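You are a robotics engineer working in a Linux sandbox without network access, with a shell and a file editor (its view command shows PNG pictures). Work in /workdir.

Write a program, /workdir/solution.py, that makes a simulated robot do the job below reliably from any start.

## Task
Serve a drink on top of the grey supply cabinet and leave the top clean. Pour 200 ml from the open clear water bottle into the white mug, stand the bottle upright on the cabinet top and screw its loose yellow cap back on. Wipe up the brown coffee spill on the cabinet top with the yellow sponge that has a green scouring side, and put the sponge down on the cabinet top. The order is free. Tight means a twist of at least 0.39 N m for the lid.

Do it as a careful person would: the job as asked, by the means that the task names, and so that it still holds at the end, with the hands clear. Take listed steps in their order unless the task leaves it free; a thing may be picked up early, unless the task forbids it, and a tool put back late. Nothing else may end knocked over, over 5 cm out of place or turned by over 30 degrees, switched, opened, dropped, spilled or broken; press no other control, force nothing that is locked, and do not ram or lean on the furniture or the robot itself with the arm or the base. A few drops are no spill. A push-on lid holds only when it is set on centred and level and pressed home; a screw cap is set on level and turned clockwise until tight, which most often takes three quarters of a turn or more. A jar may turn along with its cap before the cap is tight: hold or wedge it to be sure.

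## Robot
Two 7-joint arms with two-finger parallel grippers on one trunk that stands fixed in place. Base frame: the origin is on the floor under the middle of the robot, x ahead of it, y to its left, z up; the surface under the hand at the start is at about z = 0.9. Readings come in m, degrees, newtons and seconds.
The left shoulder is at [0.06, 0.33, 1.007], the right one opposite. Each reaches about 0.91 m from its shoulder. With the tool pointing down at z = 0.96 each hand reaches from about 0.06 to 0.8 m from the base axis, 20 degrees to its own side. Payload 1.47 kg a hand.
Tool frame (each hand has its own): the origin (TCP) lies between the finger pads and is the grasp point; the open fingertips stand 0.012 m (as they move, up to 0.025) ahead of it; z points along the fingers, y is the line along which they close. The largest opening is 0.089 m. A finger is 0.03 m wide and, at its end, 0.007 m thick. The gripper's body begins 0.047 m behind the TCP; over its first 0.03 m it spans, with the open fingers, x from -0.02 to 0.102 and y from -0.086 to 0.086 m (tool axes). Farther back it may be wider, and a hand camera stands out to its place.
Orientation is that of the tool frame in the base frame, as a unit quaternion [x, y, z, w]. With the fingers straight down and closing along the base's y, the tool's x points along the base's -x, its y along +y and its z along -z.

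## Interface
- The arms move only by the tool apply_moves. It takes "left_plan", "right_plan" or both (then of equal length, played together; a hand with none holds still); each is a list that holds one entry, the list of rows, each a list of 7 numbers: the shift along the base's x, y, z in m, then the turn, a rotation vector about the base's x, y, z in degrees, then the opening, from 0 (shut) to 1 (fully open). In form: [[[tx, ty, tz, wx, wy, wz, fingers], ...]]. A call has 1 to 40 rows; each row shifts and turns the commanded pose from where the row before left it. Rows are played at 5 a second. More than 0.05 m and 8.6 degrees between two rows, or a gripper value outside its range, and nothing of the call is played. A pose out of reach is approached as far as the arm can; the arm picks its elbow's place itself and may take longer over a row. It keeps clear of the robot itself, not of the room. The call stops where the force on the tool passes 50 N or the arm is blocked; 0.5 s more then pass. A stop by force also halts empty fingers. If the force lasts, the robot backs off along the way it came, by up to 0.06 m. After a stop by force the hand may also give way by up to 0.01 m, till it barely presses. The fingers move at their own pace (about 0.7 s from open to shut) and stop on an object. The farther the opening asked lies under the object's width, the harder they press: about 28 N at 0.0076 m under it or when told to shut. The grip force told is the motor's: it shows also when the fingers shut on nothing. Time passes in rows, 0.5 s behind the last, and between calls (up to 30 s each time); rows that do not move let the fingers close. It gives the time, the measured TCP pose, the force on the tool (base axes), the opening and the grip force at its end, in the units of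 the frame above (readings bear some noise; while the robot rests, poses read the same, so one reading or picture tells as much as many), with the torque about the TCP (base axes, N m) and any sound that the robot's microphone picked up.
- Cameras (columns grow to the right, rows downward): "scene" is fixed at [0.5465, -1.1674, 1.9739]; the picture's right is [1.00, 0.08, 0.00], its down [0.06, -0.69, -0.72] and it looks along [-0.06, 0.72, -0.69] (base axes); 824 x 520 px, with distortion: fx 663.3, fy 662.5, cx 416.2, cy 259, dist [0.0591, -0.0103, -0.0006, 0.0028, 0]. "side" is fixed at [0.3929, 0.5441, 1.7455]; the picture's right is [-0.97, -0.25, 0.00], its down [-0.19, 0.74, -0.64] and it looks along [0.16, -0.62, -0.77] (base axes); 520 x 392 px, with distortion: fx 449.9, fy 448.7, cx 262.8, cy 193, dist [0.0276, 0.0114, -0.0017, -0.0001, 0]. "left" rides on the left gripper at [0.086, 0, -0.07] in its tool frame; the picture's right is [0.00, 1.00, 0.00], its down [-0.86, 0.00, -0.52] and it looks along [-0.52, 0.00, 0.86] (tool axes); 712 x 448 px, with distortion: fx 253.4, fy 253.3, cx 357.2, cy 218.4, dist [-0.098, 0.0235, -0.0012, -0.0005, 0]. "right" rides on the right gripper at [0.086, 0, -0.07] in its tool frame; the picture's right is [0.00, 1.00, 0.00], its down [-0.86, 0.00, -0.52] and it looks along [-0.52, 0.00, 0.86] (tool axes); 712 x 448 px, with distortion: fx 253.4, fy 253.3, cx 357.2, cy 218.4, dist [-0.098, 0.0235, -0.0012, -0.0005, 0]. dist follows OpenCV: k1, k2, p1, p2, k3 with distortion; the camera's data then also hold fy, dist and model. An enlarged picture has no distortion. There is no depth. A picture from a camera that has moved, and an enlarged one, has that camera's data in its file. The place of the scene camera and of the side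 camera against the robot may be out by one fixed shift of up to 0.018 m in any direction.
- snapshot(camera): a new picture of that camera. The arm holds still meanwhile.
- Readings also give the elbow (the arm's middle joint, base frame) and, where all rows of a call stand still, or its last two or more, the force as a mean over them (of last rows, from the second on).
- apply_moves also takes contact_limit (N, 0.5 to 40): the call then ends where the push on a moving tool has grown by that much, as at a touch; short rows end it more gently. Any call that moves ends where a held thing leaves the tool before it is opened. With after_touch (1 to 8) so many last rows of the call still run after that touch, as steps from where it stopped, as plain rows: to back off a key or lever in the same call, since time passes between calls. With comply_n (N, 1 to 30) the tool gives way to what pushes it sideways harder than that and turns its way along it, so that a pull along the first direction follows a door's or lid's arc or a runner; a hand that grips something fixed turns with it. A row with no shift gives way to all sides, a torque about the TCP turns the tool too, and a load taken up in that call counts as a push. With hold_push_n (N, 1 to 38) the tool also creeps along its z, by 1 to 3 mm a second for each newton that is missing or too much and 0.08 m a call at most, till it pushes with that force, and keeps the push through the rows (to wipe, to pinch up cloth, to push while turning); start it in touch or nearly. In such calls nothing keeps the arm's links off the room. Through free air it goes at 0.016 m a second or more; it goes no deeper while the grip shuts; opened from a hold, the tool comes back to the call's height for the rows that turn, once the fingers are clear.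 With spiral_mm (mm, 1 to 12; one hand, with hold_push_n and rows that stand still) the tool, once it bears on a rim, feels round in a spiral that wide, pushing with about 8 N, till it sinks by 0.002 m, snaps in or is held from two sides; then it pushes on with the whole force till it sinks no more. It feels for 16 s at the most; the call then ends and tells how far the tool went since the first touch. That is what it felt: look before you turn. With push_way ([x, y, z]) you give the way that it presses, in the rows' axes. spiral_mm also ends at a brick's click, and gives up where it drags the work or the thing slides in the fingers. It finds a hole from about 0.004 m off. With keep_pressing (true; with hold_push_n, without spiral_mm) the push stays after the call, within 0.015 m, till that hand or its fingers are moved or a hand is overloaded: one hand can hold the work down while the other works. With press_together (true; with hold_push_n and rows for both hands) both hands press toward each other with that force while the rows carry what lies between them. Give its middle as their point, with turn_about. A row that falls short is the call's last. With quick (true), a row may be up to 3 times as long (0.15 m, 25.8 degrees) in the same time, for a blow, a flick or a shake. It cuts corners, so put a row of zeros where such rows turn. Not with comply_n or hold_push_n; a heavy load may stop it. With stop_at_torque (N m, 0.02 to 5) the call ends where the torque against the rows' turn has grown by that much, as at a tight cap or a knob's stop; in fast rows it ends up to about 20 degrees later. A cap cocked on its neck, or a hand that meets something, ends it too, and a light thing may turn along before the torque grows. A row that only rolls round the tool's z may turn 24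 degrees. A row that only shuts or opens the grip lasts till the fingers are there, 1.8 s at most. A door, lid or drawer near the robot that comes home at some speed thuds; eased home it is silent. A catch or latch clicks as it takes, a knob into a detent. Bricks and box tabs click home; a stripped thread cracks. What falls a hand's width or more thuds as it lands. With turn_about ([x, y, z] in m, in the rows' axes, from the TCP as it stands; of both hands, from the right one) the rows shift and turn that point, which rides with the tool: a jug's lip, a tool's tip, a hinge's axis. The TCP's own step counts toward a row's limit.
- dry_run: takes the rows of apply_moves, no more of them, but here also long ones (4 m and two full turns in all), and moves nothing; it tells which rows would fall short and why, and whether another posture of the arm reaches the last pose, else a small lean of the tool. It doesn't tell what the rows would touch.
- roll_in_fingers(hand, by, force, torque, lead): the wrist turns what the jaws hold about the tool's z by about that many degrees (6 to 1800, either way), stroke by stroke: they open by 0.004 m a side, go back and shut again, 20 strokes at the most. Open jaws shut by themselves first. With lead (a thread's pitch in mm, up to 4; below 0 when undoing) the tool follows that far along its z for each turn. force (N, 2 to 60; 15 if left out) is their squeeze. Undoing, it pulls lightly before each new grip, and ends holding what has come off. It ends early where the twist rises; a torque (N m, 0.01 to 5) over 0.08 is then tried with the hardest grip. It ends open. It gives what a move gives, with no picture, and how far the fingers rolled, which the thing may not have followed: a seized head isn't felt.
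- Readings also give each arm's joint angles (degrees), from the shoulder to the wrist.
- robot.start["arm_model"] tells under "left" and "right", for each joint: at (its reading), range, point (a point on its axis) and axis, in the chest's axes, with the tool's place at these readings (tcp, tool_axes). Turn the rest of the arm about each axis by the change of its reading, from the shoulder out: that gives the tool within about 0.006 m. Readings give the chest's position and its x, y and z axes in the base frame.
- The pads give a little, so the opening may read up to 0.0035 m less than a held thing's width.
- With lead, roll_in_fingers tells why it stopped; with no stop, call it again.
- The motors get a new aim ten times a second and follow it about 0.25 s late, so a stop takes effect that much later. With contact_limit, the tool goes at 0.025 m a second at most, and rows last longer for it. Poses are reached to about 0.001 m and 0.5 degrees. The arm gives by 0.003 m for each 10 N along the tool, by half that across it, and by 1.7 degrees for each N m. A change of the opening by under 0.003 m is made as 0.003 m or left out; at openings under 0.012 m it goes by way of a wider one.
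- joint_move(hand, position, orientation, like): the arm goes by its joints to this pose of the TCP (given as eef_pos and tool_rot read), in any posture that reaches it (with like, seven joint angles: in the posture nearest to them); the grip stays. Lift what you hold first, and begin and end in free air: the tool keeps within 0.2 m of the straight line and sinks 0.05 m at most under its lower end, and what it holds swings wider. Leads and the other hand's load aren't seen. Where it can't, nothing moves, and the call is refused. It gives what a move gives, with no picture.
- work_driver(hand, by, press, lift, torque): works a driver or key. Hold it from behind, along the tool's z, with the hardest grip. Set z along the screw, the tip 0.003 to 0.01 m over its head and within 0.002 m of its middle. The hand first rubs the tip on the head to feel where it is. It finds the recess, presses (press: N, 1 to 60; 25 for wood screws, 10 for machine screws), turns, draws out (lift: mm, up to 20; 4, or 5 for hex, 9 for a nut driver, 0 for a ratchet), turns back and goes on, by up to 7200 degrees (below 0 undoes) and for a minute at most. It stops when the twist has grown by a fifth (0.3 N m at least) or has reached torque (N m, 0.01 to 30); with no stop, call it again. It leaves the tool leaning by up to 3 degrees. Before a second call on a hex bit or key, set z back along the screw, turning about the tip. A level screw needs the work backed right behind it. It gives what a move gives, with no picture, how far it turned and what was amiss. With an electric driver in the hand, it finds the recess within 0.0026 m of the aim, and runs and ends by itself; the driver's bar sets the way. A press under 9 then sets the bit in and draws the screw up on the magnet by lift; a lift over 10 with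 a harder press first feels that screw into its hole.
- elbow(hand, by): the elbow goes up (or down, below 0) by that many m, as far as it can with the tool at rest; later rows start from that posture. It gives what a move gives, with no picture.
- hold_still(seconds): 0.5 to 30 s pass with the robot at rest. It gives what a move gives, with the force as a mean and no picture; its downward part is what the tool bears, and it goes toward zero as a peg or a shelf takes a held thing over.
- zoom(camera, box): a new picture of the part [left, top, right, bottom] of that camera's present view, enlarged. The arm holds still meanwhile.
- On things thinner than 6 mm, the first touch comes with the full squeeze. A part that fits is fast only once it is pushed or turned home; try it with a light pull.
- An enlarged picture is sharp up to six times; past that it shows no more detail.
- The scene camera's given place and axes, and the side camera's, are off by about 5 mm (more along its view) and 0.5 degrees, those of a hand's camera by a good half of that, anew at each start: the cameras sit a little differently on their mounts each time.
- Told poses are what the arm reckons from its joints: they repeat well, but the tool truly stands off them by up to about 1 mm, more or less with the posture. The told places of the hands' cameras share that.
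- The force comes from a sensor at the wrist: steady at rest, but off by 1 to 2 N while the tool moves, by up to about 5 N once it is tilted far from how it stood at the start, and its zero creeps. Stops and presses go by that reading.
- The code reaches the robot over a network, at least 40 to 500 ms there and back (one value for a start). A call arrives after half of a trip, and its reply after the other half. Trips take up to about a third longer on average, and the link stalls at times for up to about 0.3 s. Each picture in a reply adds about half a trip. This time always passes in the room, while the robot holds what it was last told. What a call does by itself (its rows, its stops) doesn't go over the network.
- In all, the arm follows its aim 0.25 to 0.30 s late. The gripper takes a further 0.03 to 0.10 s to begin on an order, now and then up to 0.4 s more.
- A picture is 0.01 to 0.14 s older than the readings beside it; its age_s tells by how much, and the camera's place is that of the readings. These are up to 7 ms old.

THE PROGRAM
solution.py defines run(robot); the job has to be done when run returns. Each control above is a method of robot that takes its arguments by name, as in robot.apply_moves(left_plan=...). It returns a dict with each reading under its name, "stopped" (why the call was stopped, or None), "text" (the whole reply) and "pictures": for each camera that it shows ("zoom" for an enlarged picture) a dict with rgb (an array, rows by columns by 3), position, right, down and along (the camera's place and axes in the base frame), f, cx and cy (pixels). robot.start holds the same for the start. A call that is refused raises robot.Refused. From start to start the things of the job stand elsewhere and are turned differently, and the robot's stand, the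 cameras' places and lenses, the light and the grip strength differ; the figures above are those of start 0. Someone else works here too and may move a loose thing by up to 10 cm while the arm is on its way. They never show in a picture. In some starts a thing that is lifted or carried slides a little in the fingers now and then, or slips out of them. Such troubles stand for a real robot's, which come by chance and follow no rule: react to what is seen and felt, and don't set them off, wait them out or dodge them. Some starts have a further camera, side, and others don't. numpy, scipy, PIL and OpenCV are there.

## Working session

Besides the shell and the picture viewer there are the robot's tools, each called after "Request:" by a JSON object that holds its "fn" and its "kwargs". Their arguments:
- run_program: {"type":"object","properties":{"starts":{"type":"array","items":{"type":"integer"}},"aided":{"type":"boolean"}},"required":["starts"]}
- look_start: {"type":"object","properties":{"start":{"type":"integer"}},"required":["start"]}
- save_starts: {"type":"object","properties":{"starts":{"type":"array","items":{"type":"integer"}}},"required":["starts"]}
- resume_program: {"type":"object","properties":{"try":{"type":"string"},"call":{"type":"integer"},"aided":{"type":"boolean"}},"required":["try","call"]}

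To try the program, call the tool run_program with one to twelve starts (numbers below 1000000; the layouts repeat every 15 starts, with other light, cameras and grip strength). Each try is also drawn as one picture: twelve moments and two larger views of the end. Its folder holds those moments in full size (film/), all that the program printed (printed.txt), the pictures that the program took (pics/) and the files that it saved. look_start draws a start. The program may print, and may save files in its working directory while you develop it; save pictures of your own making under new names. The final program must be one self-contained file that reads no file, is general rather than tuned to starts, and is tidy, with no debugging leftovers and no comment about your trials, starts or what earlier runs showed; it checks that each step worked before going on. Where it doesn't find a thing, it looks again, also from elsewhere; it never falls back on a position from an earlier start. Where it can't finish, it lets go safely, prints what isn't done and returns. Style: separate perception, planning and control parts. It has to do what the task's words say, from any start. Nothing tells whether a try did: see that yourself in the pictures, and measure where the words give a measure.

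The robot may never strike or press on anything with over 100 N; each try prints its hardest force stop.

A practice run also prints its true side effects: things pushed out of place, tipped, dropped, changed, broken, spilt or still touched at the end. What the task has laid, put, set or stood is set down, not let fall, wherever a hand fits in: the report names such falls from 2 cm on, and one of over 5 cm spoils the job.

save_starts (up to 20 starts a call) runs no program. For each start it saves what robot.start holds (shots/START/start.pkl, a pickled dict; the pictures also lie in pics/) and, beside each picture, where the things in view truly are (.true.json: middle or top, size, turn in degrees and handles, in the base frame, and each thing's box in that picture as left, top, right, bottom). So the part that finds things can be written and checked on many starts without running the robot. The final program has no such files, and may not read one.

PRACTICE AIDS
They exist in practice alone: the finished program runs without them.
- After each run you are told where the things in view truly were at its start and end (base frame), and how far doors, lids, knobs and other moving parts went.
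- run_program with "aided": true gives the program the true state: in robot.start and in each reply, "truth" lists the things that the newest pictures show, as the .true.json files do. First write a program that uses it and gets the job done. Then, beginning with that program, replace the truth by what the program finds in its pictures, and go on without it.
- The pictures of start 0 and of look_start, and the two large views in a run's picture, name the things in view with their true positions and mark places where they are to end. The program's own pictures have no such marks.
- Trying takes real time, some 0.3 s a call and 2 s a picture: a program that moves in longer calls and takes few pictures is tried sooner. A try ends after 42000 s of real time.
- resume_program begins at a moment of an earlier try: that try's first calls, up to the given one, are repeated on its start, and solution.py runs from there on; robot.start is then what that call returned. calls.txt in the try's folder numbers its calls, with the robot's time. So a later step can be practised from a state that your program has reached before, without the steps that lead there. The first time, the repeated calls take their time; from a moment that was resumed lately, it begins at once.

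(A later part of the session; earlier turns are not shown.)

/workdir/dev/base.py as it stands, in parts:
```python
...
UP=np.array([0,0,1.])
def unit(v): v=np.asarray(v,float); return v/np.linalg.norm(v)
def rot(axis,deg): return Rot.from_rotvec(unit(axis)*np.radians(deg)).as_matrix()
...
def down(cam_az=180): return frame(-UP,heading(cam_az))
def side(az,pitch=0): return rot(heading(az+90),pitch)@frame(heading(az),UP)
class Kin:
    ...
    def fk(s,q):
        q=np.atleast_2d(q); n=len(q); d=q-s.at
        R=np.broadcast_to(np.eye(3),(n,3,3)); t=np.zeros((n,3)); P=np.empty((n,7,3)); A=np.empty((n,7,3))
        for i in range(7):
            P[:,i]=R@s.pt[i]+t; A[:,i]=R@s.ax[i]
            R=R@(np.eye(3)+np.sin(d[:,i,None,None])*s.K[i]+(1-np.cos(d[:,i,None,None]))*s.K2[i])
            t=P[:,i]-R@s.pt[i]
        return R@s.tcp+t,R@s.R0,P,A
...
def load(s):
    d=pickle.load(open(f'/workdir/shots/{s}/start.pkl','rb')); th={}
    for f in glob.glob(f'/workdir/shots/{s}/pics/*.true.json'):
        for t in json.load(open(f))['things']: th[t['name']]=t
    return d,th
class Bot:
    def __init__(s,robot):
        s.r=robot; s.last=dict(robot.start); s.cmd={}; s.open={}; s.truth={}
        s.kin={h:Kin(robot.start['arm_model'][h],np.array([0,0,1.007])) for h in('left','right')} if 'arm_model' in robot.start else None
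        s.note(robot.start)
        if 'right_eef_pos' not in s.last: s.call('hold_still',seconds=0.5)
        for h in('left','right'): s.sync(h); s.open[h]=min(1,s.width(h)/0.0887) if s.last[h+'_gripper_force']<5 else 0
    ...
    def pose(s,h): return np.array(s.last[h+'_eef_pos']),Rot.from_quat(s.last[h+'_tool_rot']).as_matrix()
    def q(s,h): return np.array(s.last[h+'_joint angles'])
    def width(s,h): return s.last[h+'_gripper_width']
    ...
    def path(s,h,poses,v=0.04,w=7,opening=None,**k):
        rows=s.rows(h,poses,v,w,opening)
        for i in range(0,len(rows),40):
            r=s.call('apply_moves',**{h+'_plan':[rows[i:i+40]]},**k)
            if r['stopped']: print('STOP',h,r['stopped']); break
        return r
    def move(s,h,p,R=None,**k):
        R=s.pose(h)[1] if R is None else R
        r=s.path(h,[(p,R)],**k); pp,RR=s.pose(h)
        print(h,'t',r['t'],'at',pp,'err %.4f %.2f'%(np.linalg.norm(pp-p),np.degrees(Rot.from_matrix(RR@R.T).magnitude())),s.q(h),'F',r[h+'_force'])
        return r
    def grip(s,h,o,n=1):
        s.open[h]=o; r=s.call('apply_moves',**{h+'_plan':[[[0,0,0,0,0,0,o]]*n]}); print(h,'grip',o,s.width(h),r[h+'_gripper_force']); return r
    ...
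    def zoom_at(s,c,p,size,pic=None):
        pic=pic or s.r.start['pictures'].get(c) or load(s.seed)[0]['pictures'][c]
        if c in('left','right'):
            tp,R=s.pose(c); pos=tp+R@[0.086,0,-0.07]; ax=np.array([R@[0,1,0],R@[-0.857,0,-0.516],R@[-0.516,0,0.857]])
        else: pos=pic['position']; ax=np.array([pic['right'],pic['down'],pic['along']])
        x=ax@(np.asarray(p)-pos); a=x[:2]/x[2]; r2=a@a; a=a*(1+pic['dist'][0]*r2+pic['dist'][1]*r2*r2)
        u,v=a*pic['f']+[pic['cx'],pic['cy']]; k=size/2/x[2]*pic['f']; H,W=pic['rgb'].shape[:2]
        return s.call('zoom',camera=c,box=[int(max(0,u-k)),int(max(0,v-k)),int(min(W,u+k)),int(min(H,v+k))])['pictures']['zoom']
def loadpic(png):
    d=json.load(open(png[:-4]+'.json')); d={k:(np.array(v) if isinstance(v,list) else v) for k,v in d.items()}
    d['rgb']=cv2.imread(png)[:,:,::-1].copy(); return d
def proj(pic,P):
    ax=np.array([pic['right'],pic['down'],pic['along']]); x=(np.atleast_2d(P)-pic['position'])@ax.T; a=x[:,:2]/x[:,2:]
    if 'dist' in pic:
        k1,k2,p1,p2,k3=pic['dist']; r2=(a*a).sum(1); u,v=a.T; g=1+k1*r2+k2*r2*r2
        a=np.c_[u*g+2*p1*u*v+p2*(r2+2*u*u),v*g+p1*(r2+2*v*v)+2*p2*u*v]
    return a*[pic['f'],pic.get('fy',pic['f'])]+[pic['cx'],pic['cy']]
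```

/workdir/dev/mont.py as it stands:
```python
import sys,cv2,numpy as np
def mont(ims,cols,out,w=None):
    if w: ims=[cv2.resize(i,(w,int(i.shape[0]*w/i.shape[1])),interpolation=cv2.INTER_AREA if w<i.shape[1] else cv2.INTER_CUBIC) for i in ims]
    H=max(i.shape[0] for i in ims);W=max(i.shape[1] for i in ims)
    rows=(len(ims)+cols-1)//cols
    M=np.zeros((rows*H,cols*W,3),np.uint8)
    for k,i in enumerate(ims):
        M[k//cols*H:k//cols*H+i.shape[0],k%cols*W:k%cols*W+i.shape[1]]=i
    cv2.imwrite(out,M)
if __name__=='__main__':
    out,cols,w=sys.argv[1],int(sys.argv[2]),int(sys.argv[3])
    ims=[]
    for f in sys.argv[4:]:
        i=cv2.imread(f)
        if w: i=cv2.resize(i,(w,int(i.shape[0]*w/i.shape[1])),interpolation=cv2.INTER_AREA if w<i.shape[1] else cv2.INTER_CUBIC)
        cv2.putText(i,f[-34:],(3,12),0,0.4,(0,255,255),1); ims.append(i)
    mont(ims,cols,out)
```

```bash
cd /workdir; mkdir -p data/survey; for s in $(seq 0 14); do d=$(ls -d runs/01[23]_start$s); cp -r $d/pics data/survey/$s; done; ls data/survey/2; python3 dev/mont.py view/a.png 4 500 $(for s in 2 8 11; do ls data/survey/$s/*.png | tail -n 4; done)
cat > solution.py <<'E'
import sys; sys.path.insert(0,'/workdir/dev')
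from base import *
np.set_printoptions(precision=3,suppress=True,linewidth=200)
def run(robot):
    b=Bot(robot); log=[]
    def z(c,p,s):
        pic=b.zoom_at(c,p,s); log.append((pic,b.q('left'),b.pose('left'),b.width('left')))
    b.move('left',[0.36,0.2,1.2],down(180))
    b.move('right',[0.33,-0.3,1.3]); b.move('right',[0.36,-0.2,1.22],side(90,-20))
    p=b.pose('left')[0]
    z('right',p+UP*0.07,0.22); z('right',p+UP*0.2+[-0.1,0,0],0.5);z('side',p+UP*0.2+[-0.1,0,0],0.5)
    b.move('left',p,down(270)); z('right',p+UP*0.07,0.22)
    b.grip('left',0.5,2); z('right',p+UP*0.07,0.22)
    z('scene',p+UP*0.2+[-0.1,0,0],0.5)
    pickle.dump(log,open('arm.pkl','wb'))
E
```

```text
000_left.json
000_left.png
000_right.json
000_right.png
000_scene.json
000_scene.png
000_side.json
000_side.png
002_left.json
002_left.png
003_right.json
003_right.png
005_right.json
005_right.png
008_left.json
008_left.png
```

View /workdir/view/a.png

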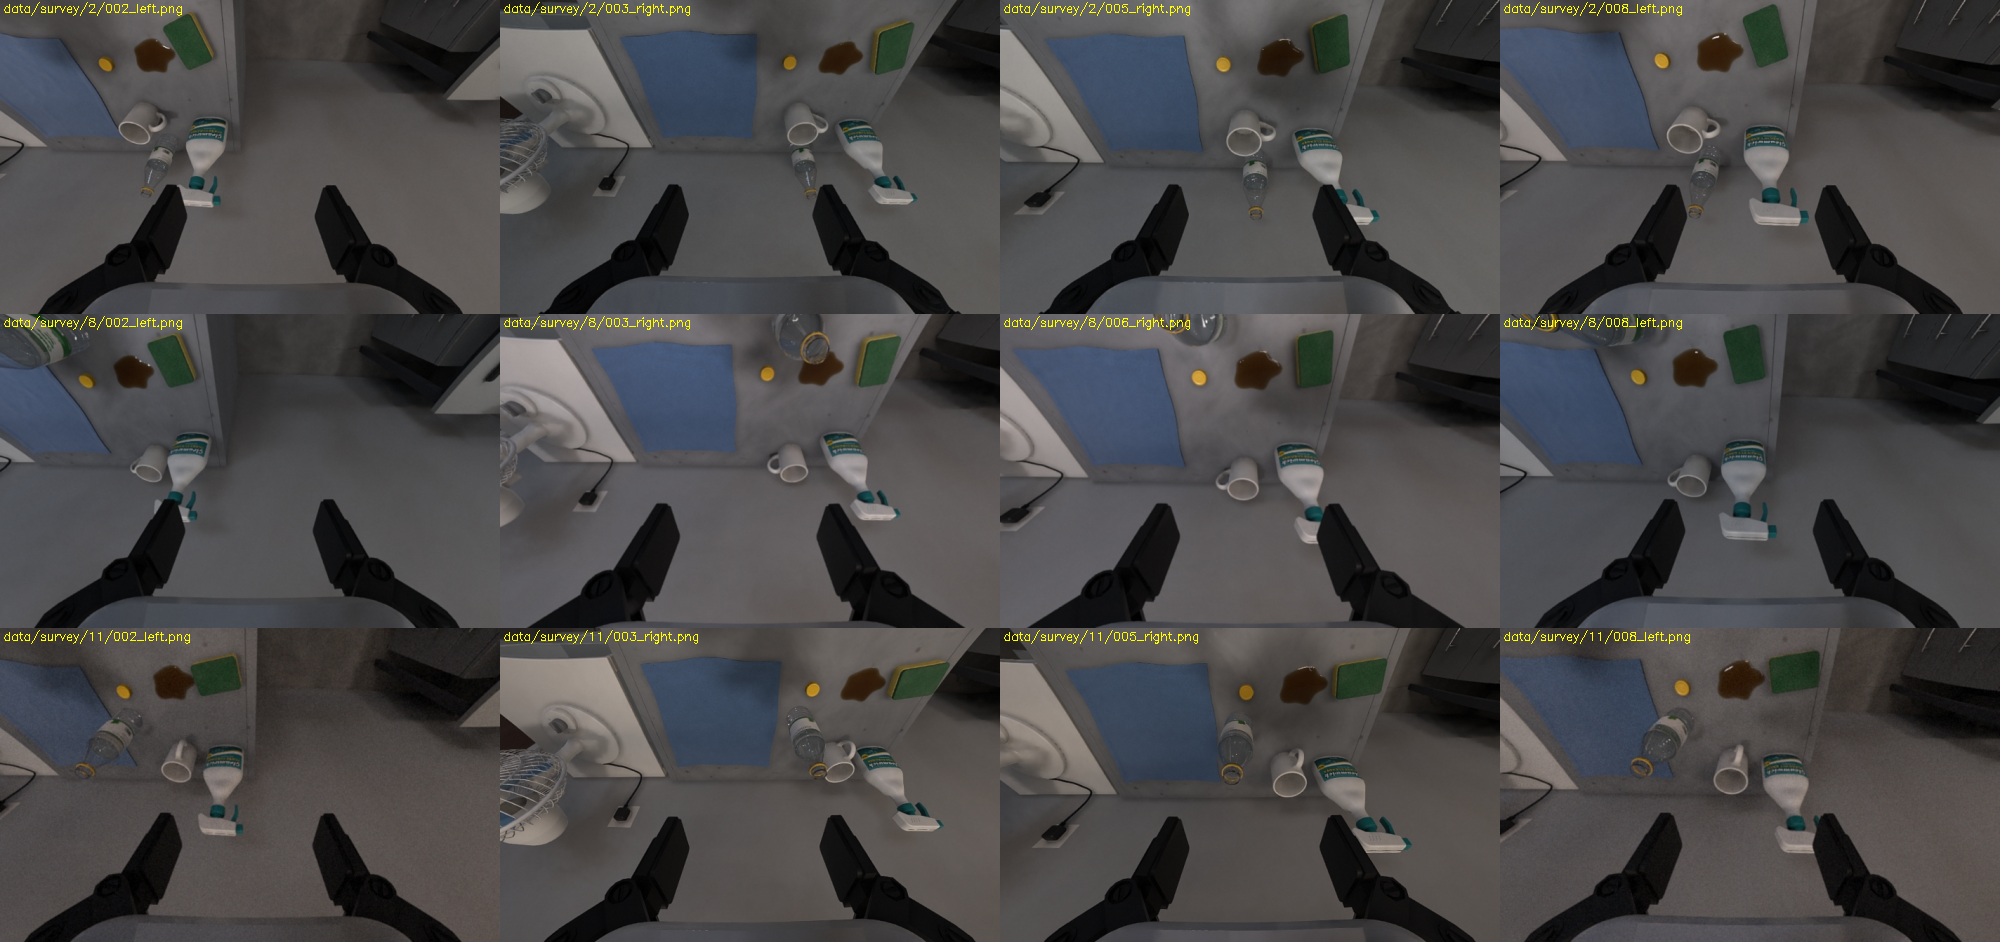

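Request:
{"fn": "run_program", "kwargs": {"starts": [7], "aided": true}}

```text
start 7: the program ran to its end; ended at 16 s after 11 calls; force stops 0; side effects: sponge was laid on the spill, not wiped over it; picture: runs/014_start7/film.png
truly, at the start (base frame, m): water bottle middle [0.677, -0.079, 1.006], turned -11.0 degrees; mug middle [0.56, -0.03, 0.947], turned -57.0 degrees; supply cabinet top top [0.523, -0.18, 0.9], turned -90.0 degrees; sponge middle [0.406, 0.1, 0.916]; spray bottle trigger middle [0.62, 0.147, 1.125], turned to -0.0 degrees (shut 0.0, open 20.0); lid middle [0.43, -0.12, 0.906], turned 90.0 degrees; spray bottle middle [0.62, 0.11, 1.035], turned -90.0 degrees; dust cloth middle [0.519, -0.349, 0.903], its own corners [[0.675, -0.507, 0.903], [0.677, -0.205, 0.903], [0.373, -0.197, 0.904], [0.371, -0.499, 0.904]], 100% lying open
truly, at the end (base frame, m): water bottle middle [0.677, -0.079, 1.006], turned -11.0 degrees; mug middle [0.56, -0.03, 0.947], turned -57.0 degrees; supply cabinet top top [0.523, -0.18, 0.9], turned -90.0 degrees; sponge middle [0.406, 0.1, 0.916]; spray bottle trigger middle [0.62, 0.147, 1.125], turned to -0.0 degrees (shut 0.0, open 20.0); lid middle [0.43, -0.12, 0.906], turned 90.0 degrees; spray bottle middle [0.62, 0.11, 1.035], turned -90.0 degrees; dust cloth middle [0.519, -0.349, 0.903], its own corners [[0.675, -0.507, 0.903], [0.677, -0.205, 0.903], [0.373, -0.197, 0.904], [0.371, -0.499, 0.904]], 100% lying open
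truly, parts that move: spray bottle trigger turns from 0 (shut) to 20 (open) degrees: -0 at the start, -0 to -0 on the way, -0 at the end
left t 1.3 at [0.359 0.2   1.2  ] err 0.0006 0.00 [  76.1  -30.5  -32.6   99.9  -16.5  105.8 -137.4] F [0.2, -0.2, 0.1]
right t 3.0 at [ 0.33 -0.3   1.3 ] err 0.0001 0.28 [  65.3  -27.7  -30.3   77.8  -16.6  125.3 -151.9] F [0.2, 0.8, -0.2]
right t 7.7 at [ 0.36 -0.2   1.22] err 0.0006 0.42 [  39.3  -42.   -51.4  147.5   78.2   88.1 -116.4] F [0.1, 1.9, -0.4]
left t 12.5 at [0.36 0.2  1.2 ] err 0.0006 0.20 [ 53.4 -25.2 -19.9 100.4  -8.6 103.5 -56.6] F [0.2, 0.1, 0.3]
left grip 0.5 0.0448 0.1
```

```bash
cd /workdir; cp runs/014_start7/arm.pkl data/
cat > dev/e3.py <<'E'
from base import *
from mont import mont
log=pickle.load(open('/workdir/data/arm.pkl','rb')); d,_=load(7); k=Kin(d['arm_model']['left'],np.array([0,0,1.007]))
ims=[]
for i,(pic,q,(p,R),w) in enumerate(log):
    im=pic['rgb'][:,:,::-1].copy(); im=(255*(im/255.)**0.6).astype(np.uint8)
    def dot(P,c,t=None):
        u=tuple(proj(pic,P)[0].round().astype(int)); cv2.circle(im,u,2,c,-1)
        if t: cv2.putText(im,t,u,0,0.35,c,1)
    if i in(0,3,4):
        S=0.25;N=500; g=(np.arange(N)+.5)/N*S
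        A,Z=np.meshgrid(g-S/2,g-0.21); ax=R[:,0] if i==0 else R[:,1]
        uv=proj(pic,p+A.reshape(-1,1)*ax+Z.reshape(-1,1)*R[:,2]).astype(np.float32).reshape(N,N,2)
        im=cv2.remap(im,uv[...,0],uv[...,1],1)
        for a in np.arange(-0.12,0.121,0.02):
            for z in np.arange(-0.2,0.04,0.02): cv2.circle(im,(int((a+S/2)/S*N),int((z+0.21)/S*N)),1 if abs(a*z)>1e-9 else 3,(0,0,255),-1)
    else:
        _,_,P,A=k.fk(np.radians(q)); P=P[0];A=A[0]
        for s in np.arange(-0.1,0.101,0.02): dot(P[4]+s*A[5],(0,0,255),'%d'%round(s*100) if abs(s)>.09 else None); dot(P[3]+s*A[3],(255,0,255),'%d'%round(s*100) if abs(s)>.09 else None)
        for s in np.arange(-0.34,0.101,0.02): dot(P[4]+s*A[4]*np.sign((P[4]-P[3])@A[4]),(0,255,0))
        for s in np.arange(-0.32,0.0,0.02): dot(p+s*R[:,2],(255,255,0))
    ims.append(cv2.resize(im,(int(im.shape[1]*450/im.shape[0]),450)))
a=np.hstack([ims[0],ims[3],ims[4],ims[2][:,:600]]); b=np.hstack([ims[1],ims[5]])
mont([a,b],1,'/workdir/view/a.png')
E
cd dev; python3 e3.py
```

```text
(no output)
```

View /workdir/view/a.png

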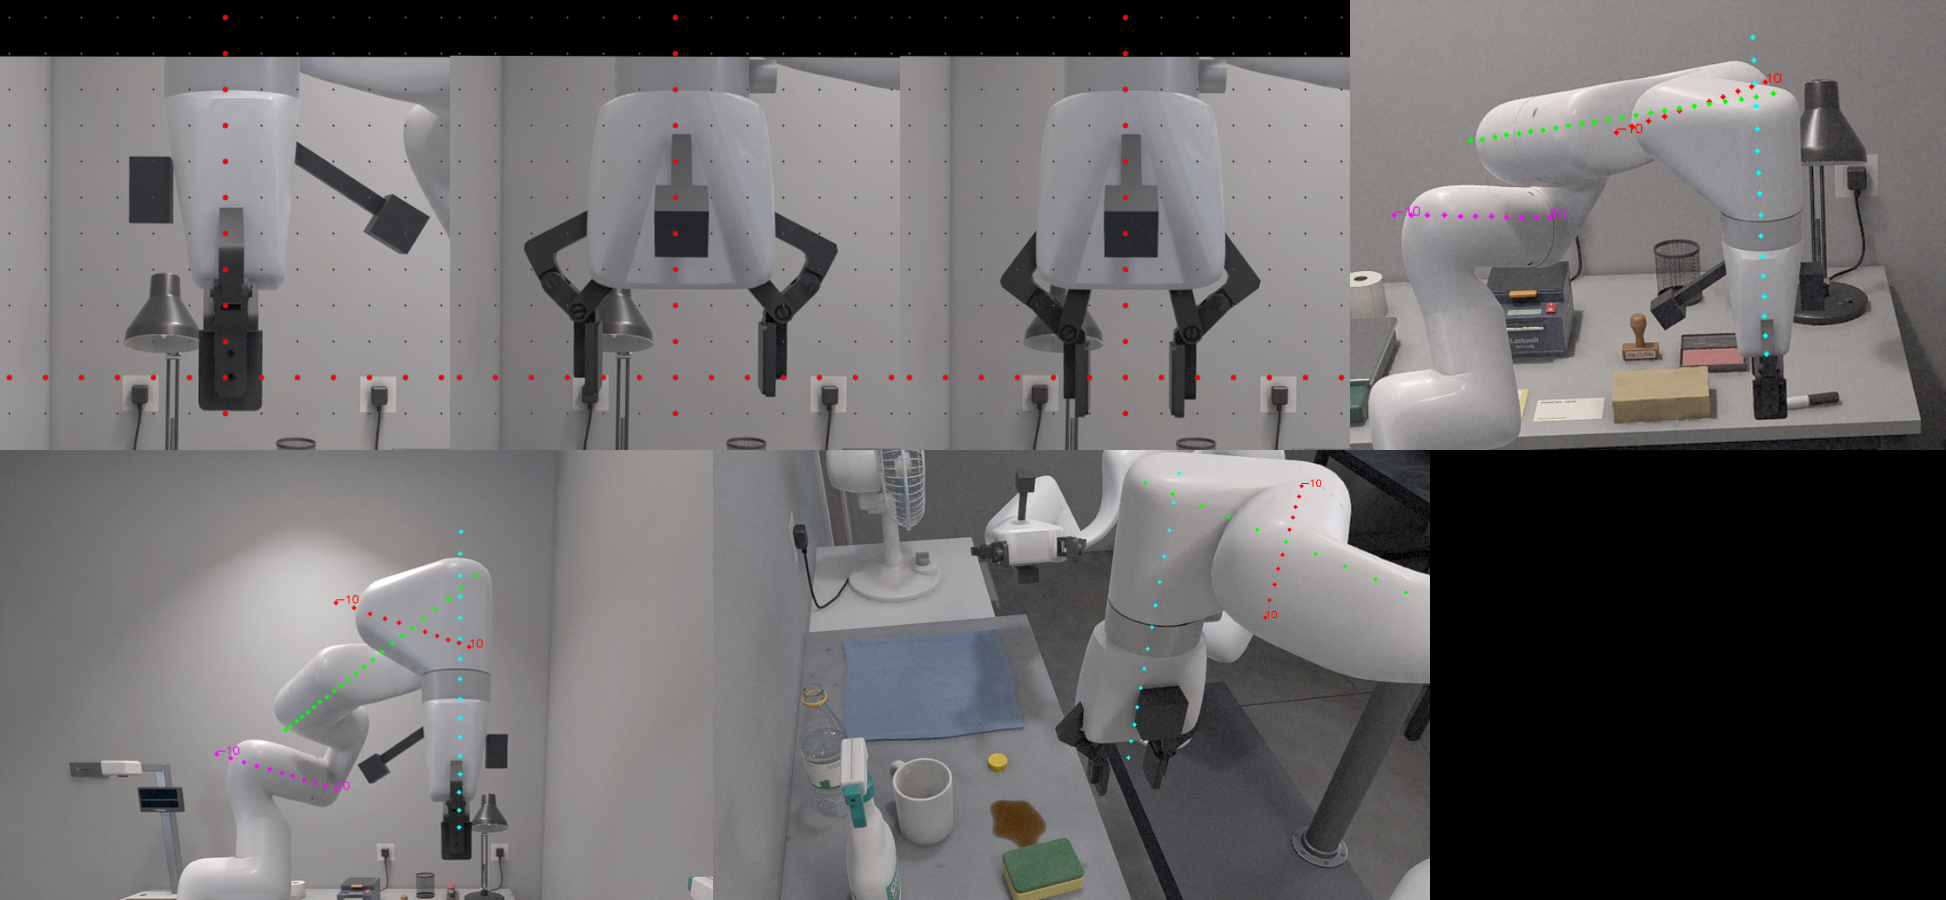

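```bash
cd /workdir
cat > dev/e4.py <<'E'
from base import *
from mont import mont
np.set_printoptions(precision=2,suppress=True,linewidth=200)
S={}
for s in range(15):
    _,th=load(s); c=np.array(th['supply cabinet top']['top'])
    for f in sorted(glob.glob(f'/workdir/data/survey/{s}/*t.png')):
        p=loadpic(f); im=cv2.GaussianBlur(p['rgb'].astype(np.float32),(0,0),0.7)+1
        l=np.log(im[:260].reshape(-1,3)); ch=l-l.mean(1,keepdims=True); ch=ch[l.mean(1)>np.log(25)]; m=np.median(ch,0)
        for _ in range(3): m=ch[np.linalg.norm(ch-m,axis=1)<0.08].mean(0)
        im=im*np.exp(-m); S.setdefault('cast',[]).append([*m,0])
        def add(n,P):
            u=proj(p,P)[0].round().astype(int)
            if 0<=u[1]<255 and 0<=u[0]<712:
                R,G,B=im[u[1],u[0]]; t=R+G+B; S.setdefault(n,[]).append([(R-G)/t,(G-B)/t,(R-B)/t,t/3])
        add('lid',np.array(th['lid']['centre'])+[0,0,.007]); add('green',np.array(th['sponge']['centre'])+[0,0,.016]); add('spill',c+[-.093,.19,0]); add('cloth',c+[0,-.17,0]); add('table',c+[-.15,.0,0])
        add('collar',c+[.097-.012,.283,.205]); add('label',c+[.097-.028,.29,.06])
        B=np.array(th['water bottle']['centre']); d=unit((p['position']-B)*[1,1,0]); add('ring',B+[0,0,.0935]+d*.015)
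for n,v in S.items(): print(n,len(v),*np.percentile(v,[3,50,97],axis=0).T)
# spray geometry: rectify on the plane x=const
ims=[]
for f,ax in [('/workdir/data/survey/2/008_left.png',0),('/workdir/data/survey/0/008_left.png',0),('/workdir/runs/002_start0/pics/015_zoom.png',1),('/workdir/data/survey/0/000_scene.png',1)]:
    try:p=loadpic(f)
    except Exception: continue
    A,Z=np.meshgrid(np.arange(-100,100,.5)/1e3,np.arange(290,-10,-.5)/1e3); P=np.array([.62,.11,.9])+A.reshape(-1,1)*([0,1,0] if ax==0 else [1,0,0])+Z.reshape(-1,1)*UP
    uv=proj(p,P).astype(np.float32).reshape(*A.shape,2); im=cv2.remap(p['rgb'][:,:,::-1].copy(),uv[...,0],uv[...,1],2)
    im[20::40,::40]=(0,0,255); im[21::40,::40]=(0,0,255); im[20::40,1::40]=(0,0,255); ims.append(im)
mont(ims,4,'/workdir/view/a.png')
E
cd dev; python3 e4.py
```

```text
cast 90 [-0.07  0.    0.06] [-0.02 -0.01  0.01] [-0.05  0.    0.08] [0. 0. 0.]
lid 90 [0.1  0.11 0.13] [0.24 0.3  0.33] [0.34 0.42 0.46] [ 77.45 104.21 144.71]
green 90 [-0.22 -0.2  -0.15] [0.13 0.16 0.19] [-0.05 -0.03 -0.02] [29.46 43.74 58.01]
spill 90 [0.13 0.22 0.27] [0.14 0.18 0.22] [0.29 0.4  0.48] [18.7  25.99 40.34]
cloth 90 [-0.08 -0.07 -0.05] [-0.12 -0.1  -0.08] [-0.19 -0.17 -0.13] [64.99 76.17 97.24]
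table 90 [-0.02 -0.    0.01] [-0.01 -0.    0.02] [-0.02 -0.    0.01] [ 55.51  79.05 116.41]
collar 24 [-0.29 -0.06 -0.  ] [-0.02 -0.01  0.  ] [-0.31 -0.06 -0.01] [ 52.1   80.07 129.5 ]
label 61 [-0.2  -0.15  0.  ] [-0.02  0.03  0.1 ] [-0.23 -0.1   0.05] [36.02 57.56 81.71]
ring 44 [-0.04  0.05  0.08] [-0.06  0.11  0.2 ] [-0.1   0.16  0.28] [ 47.73  72.29 104.  ]
```

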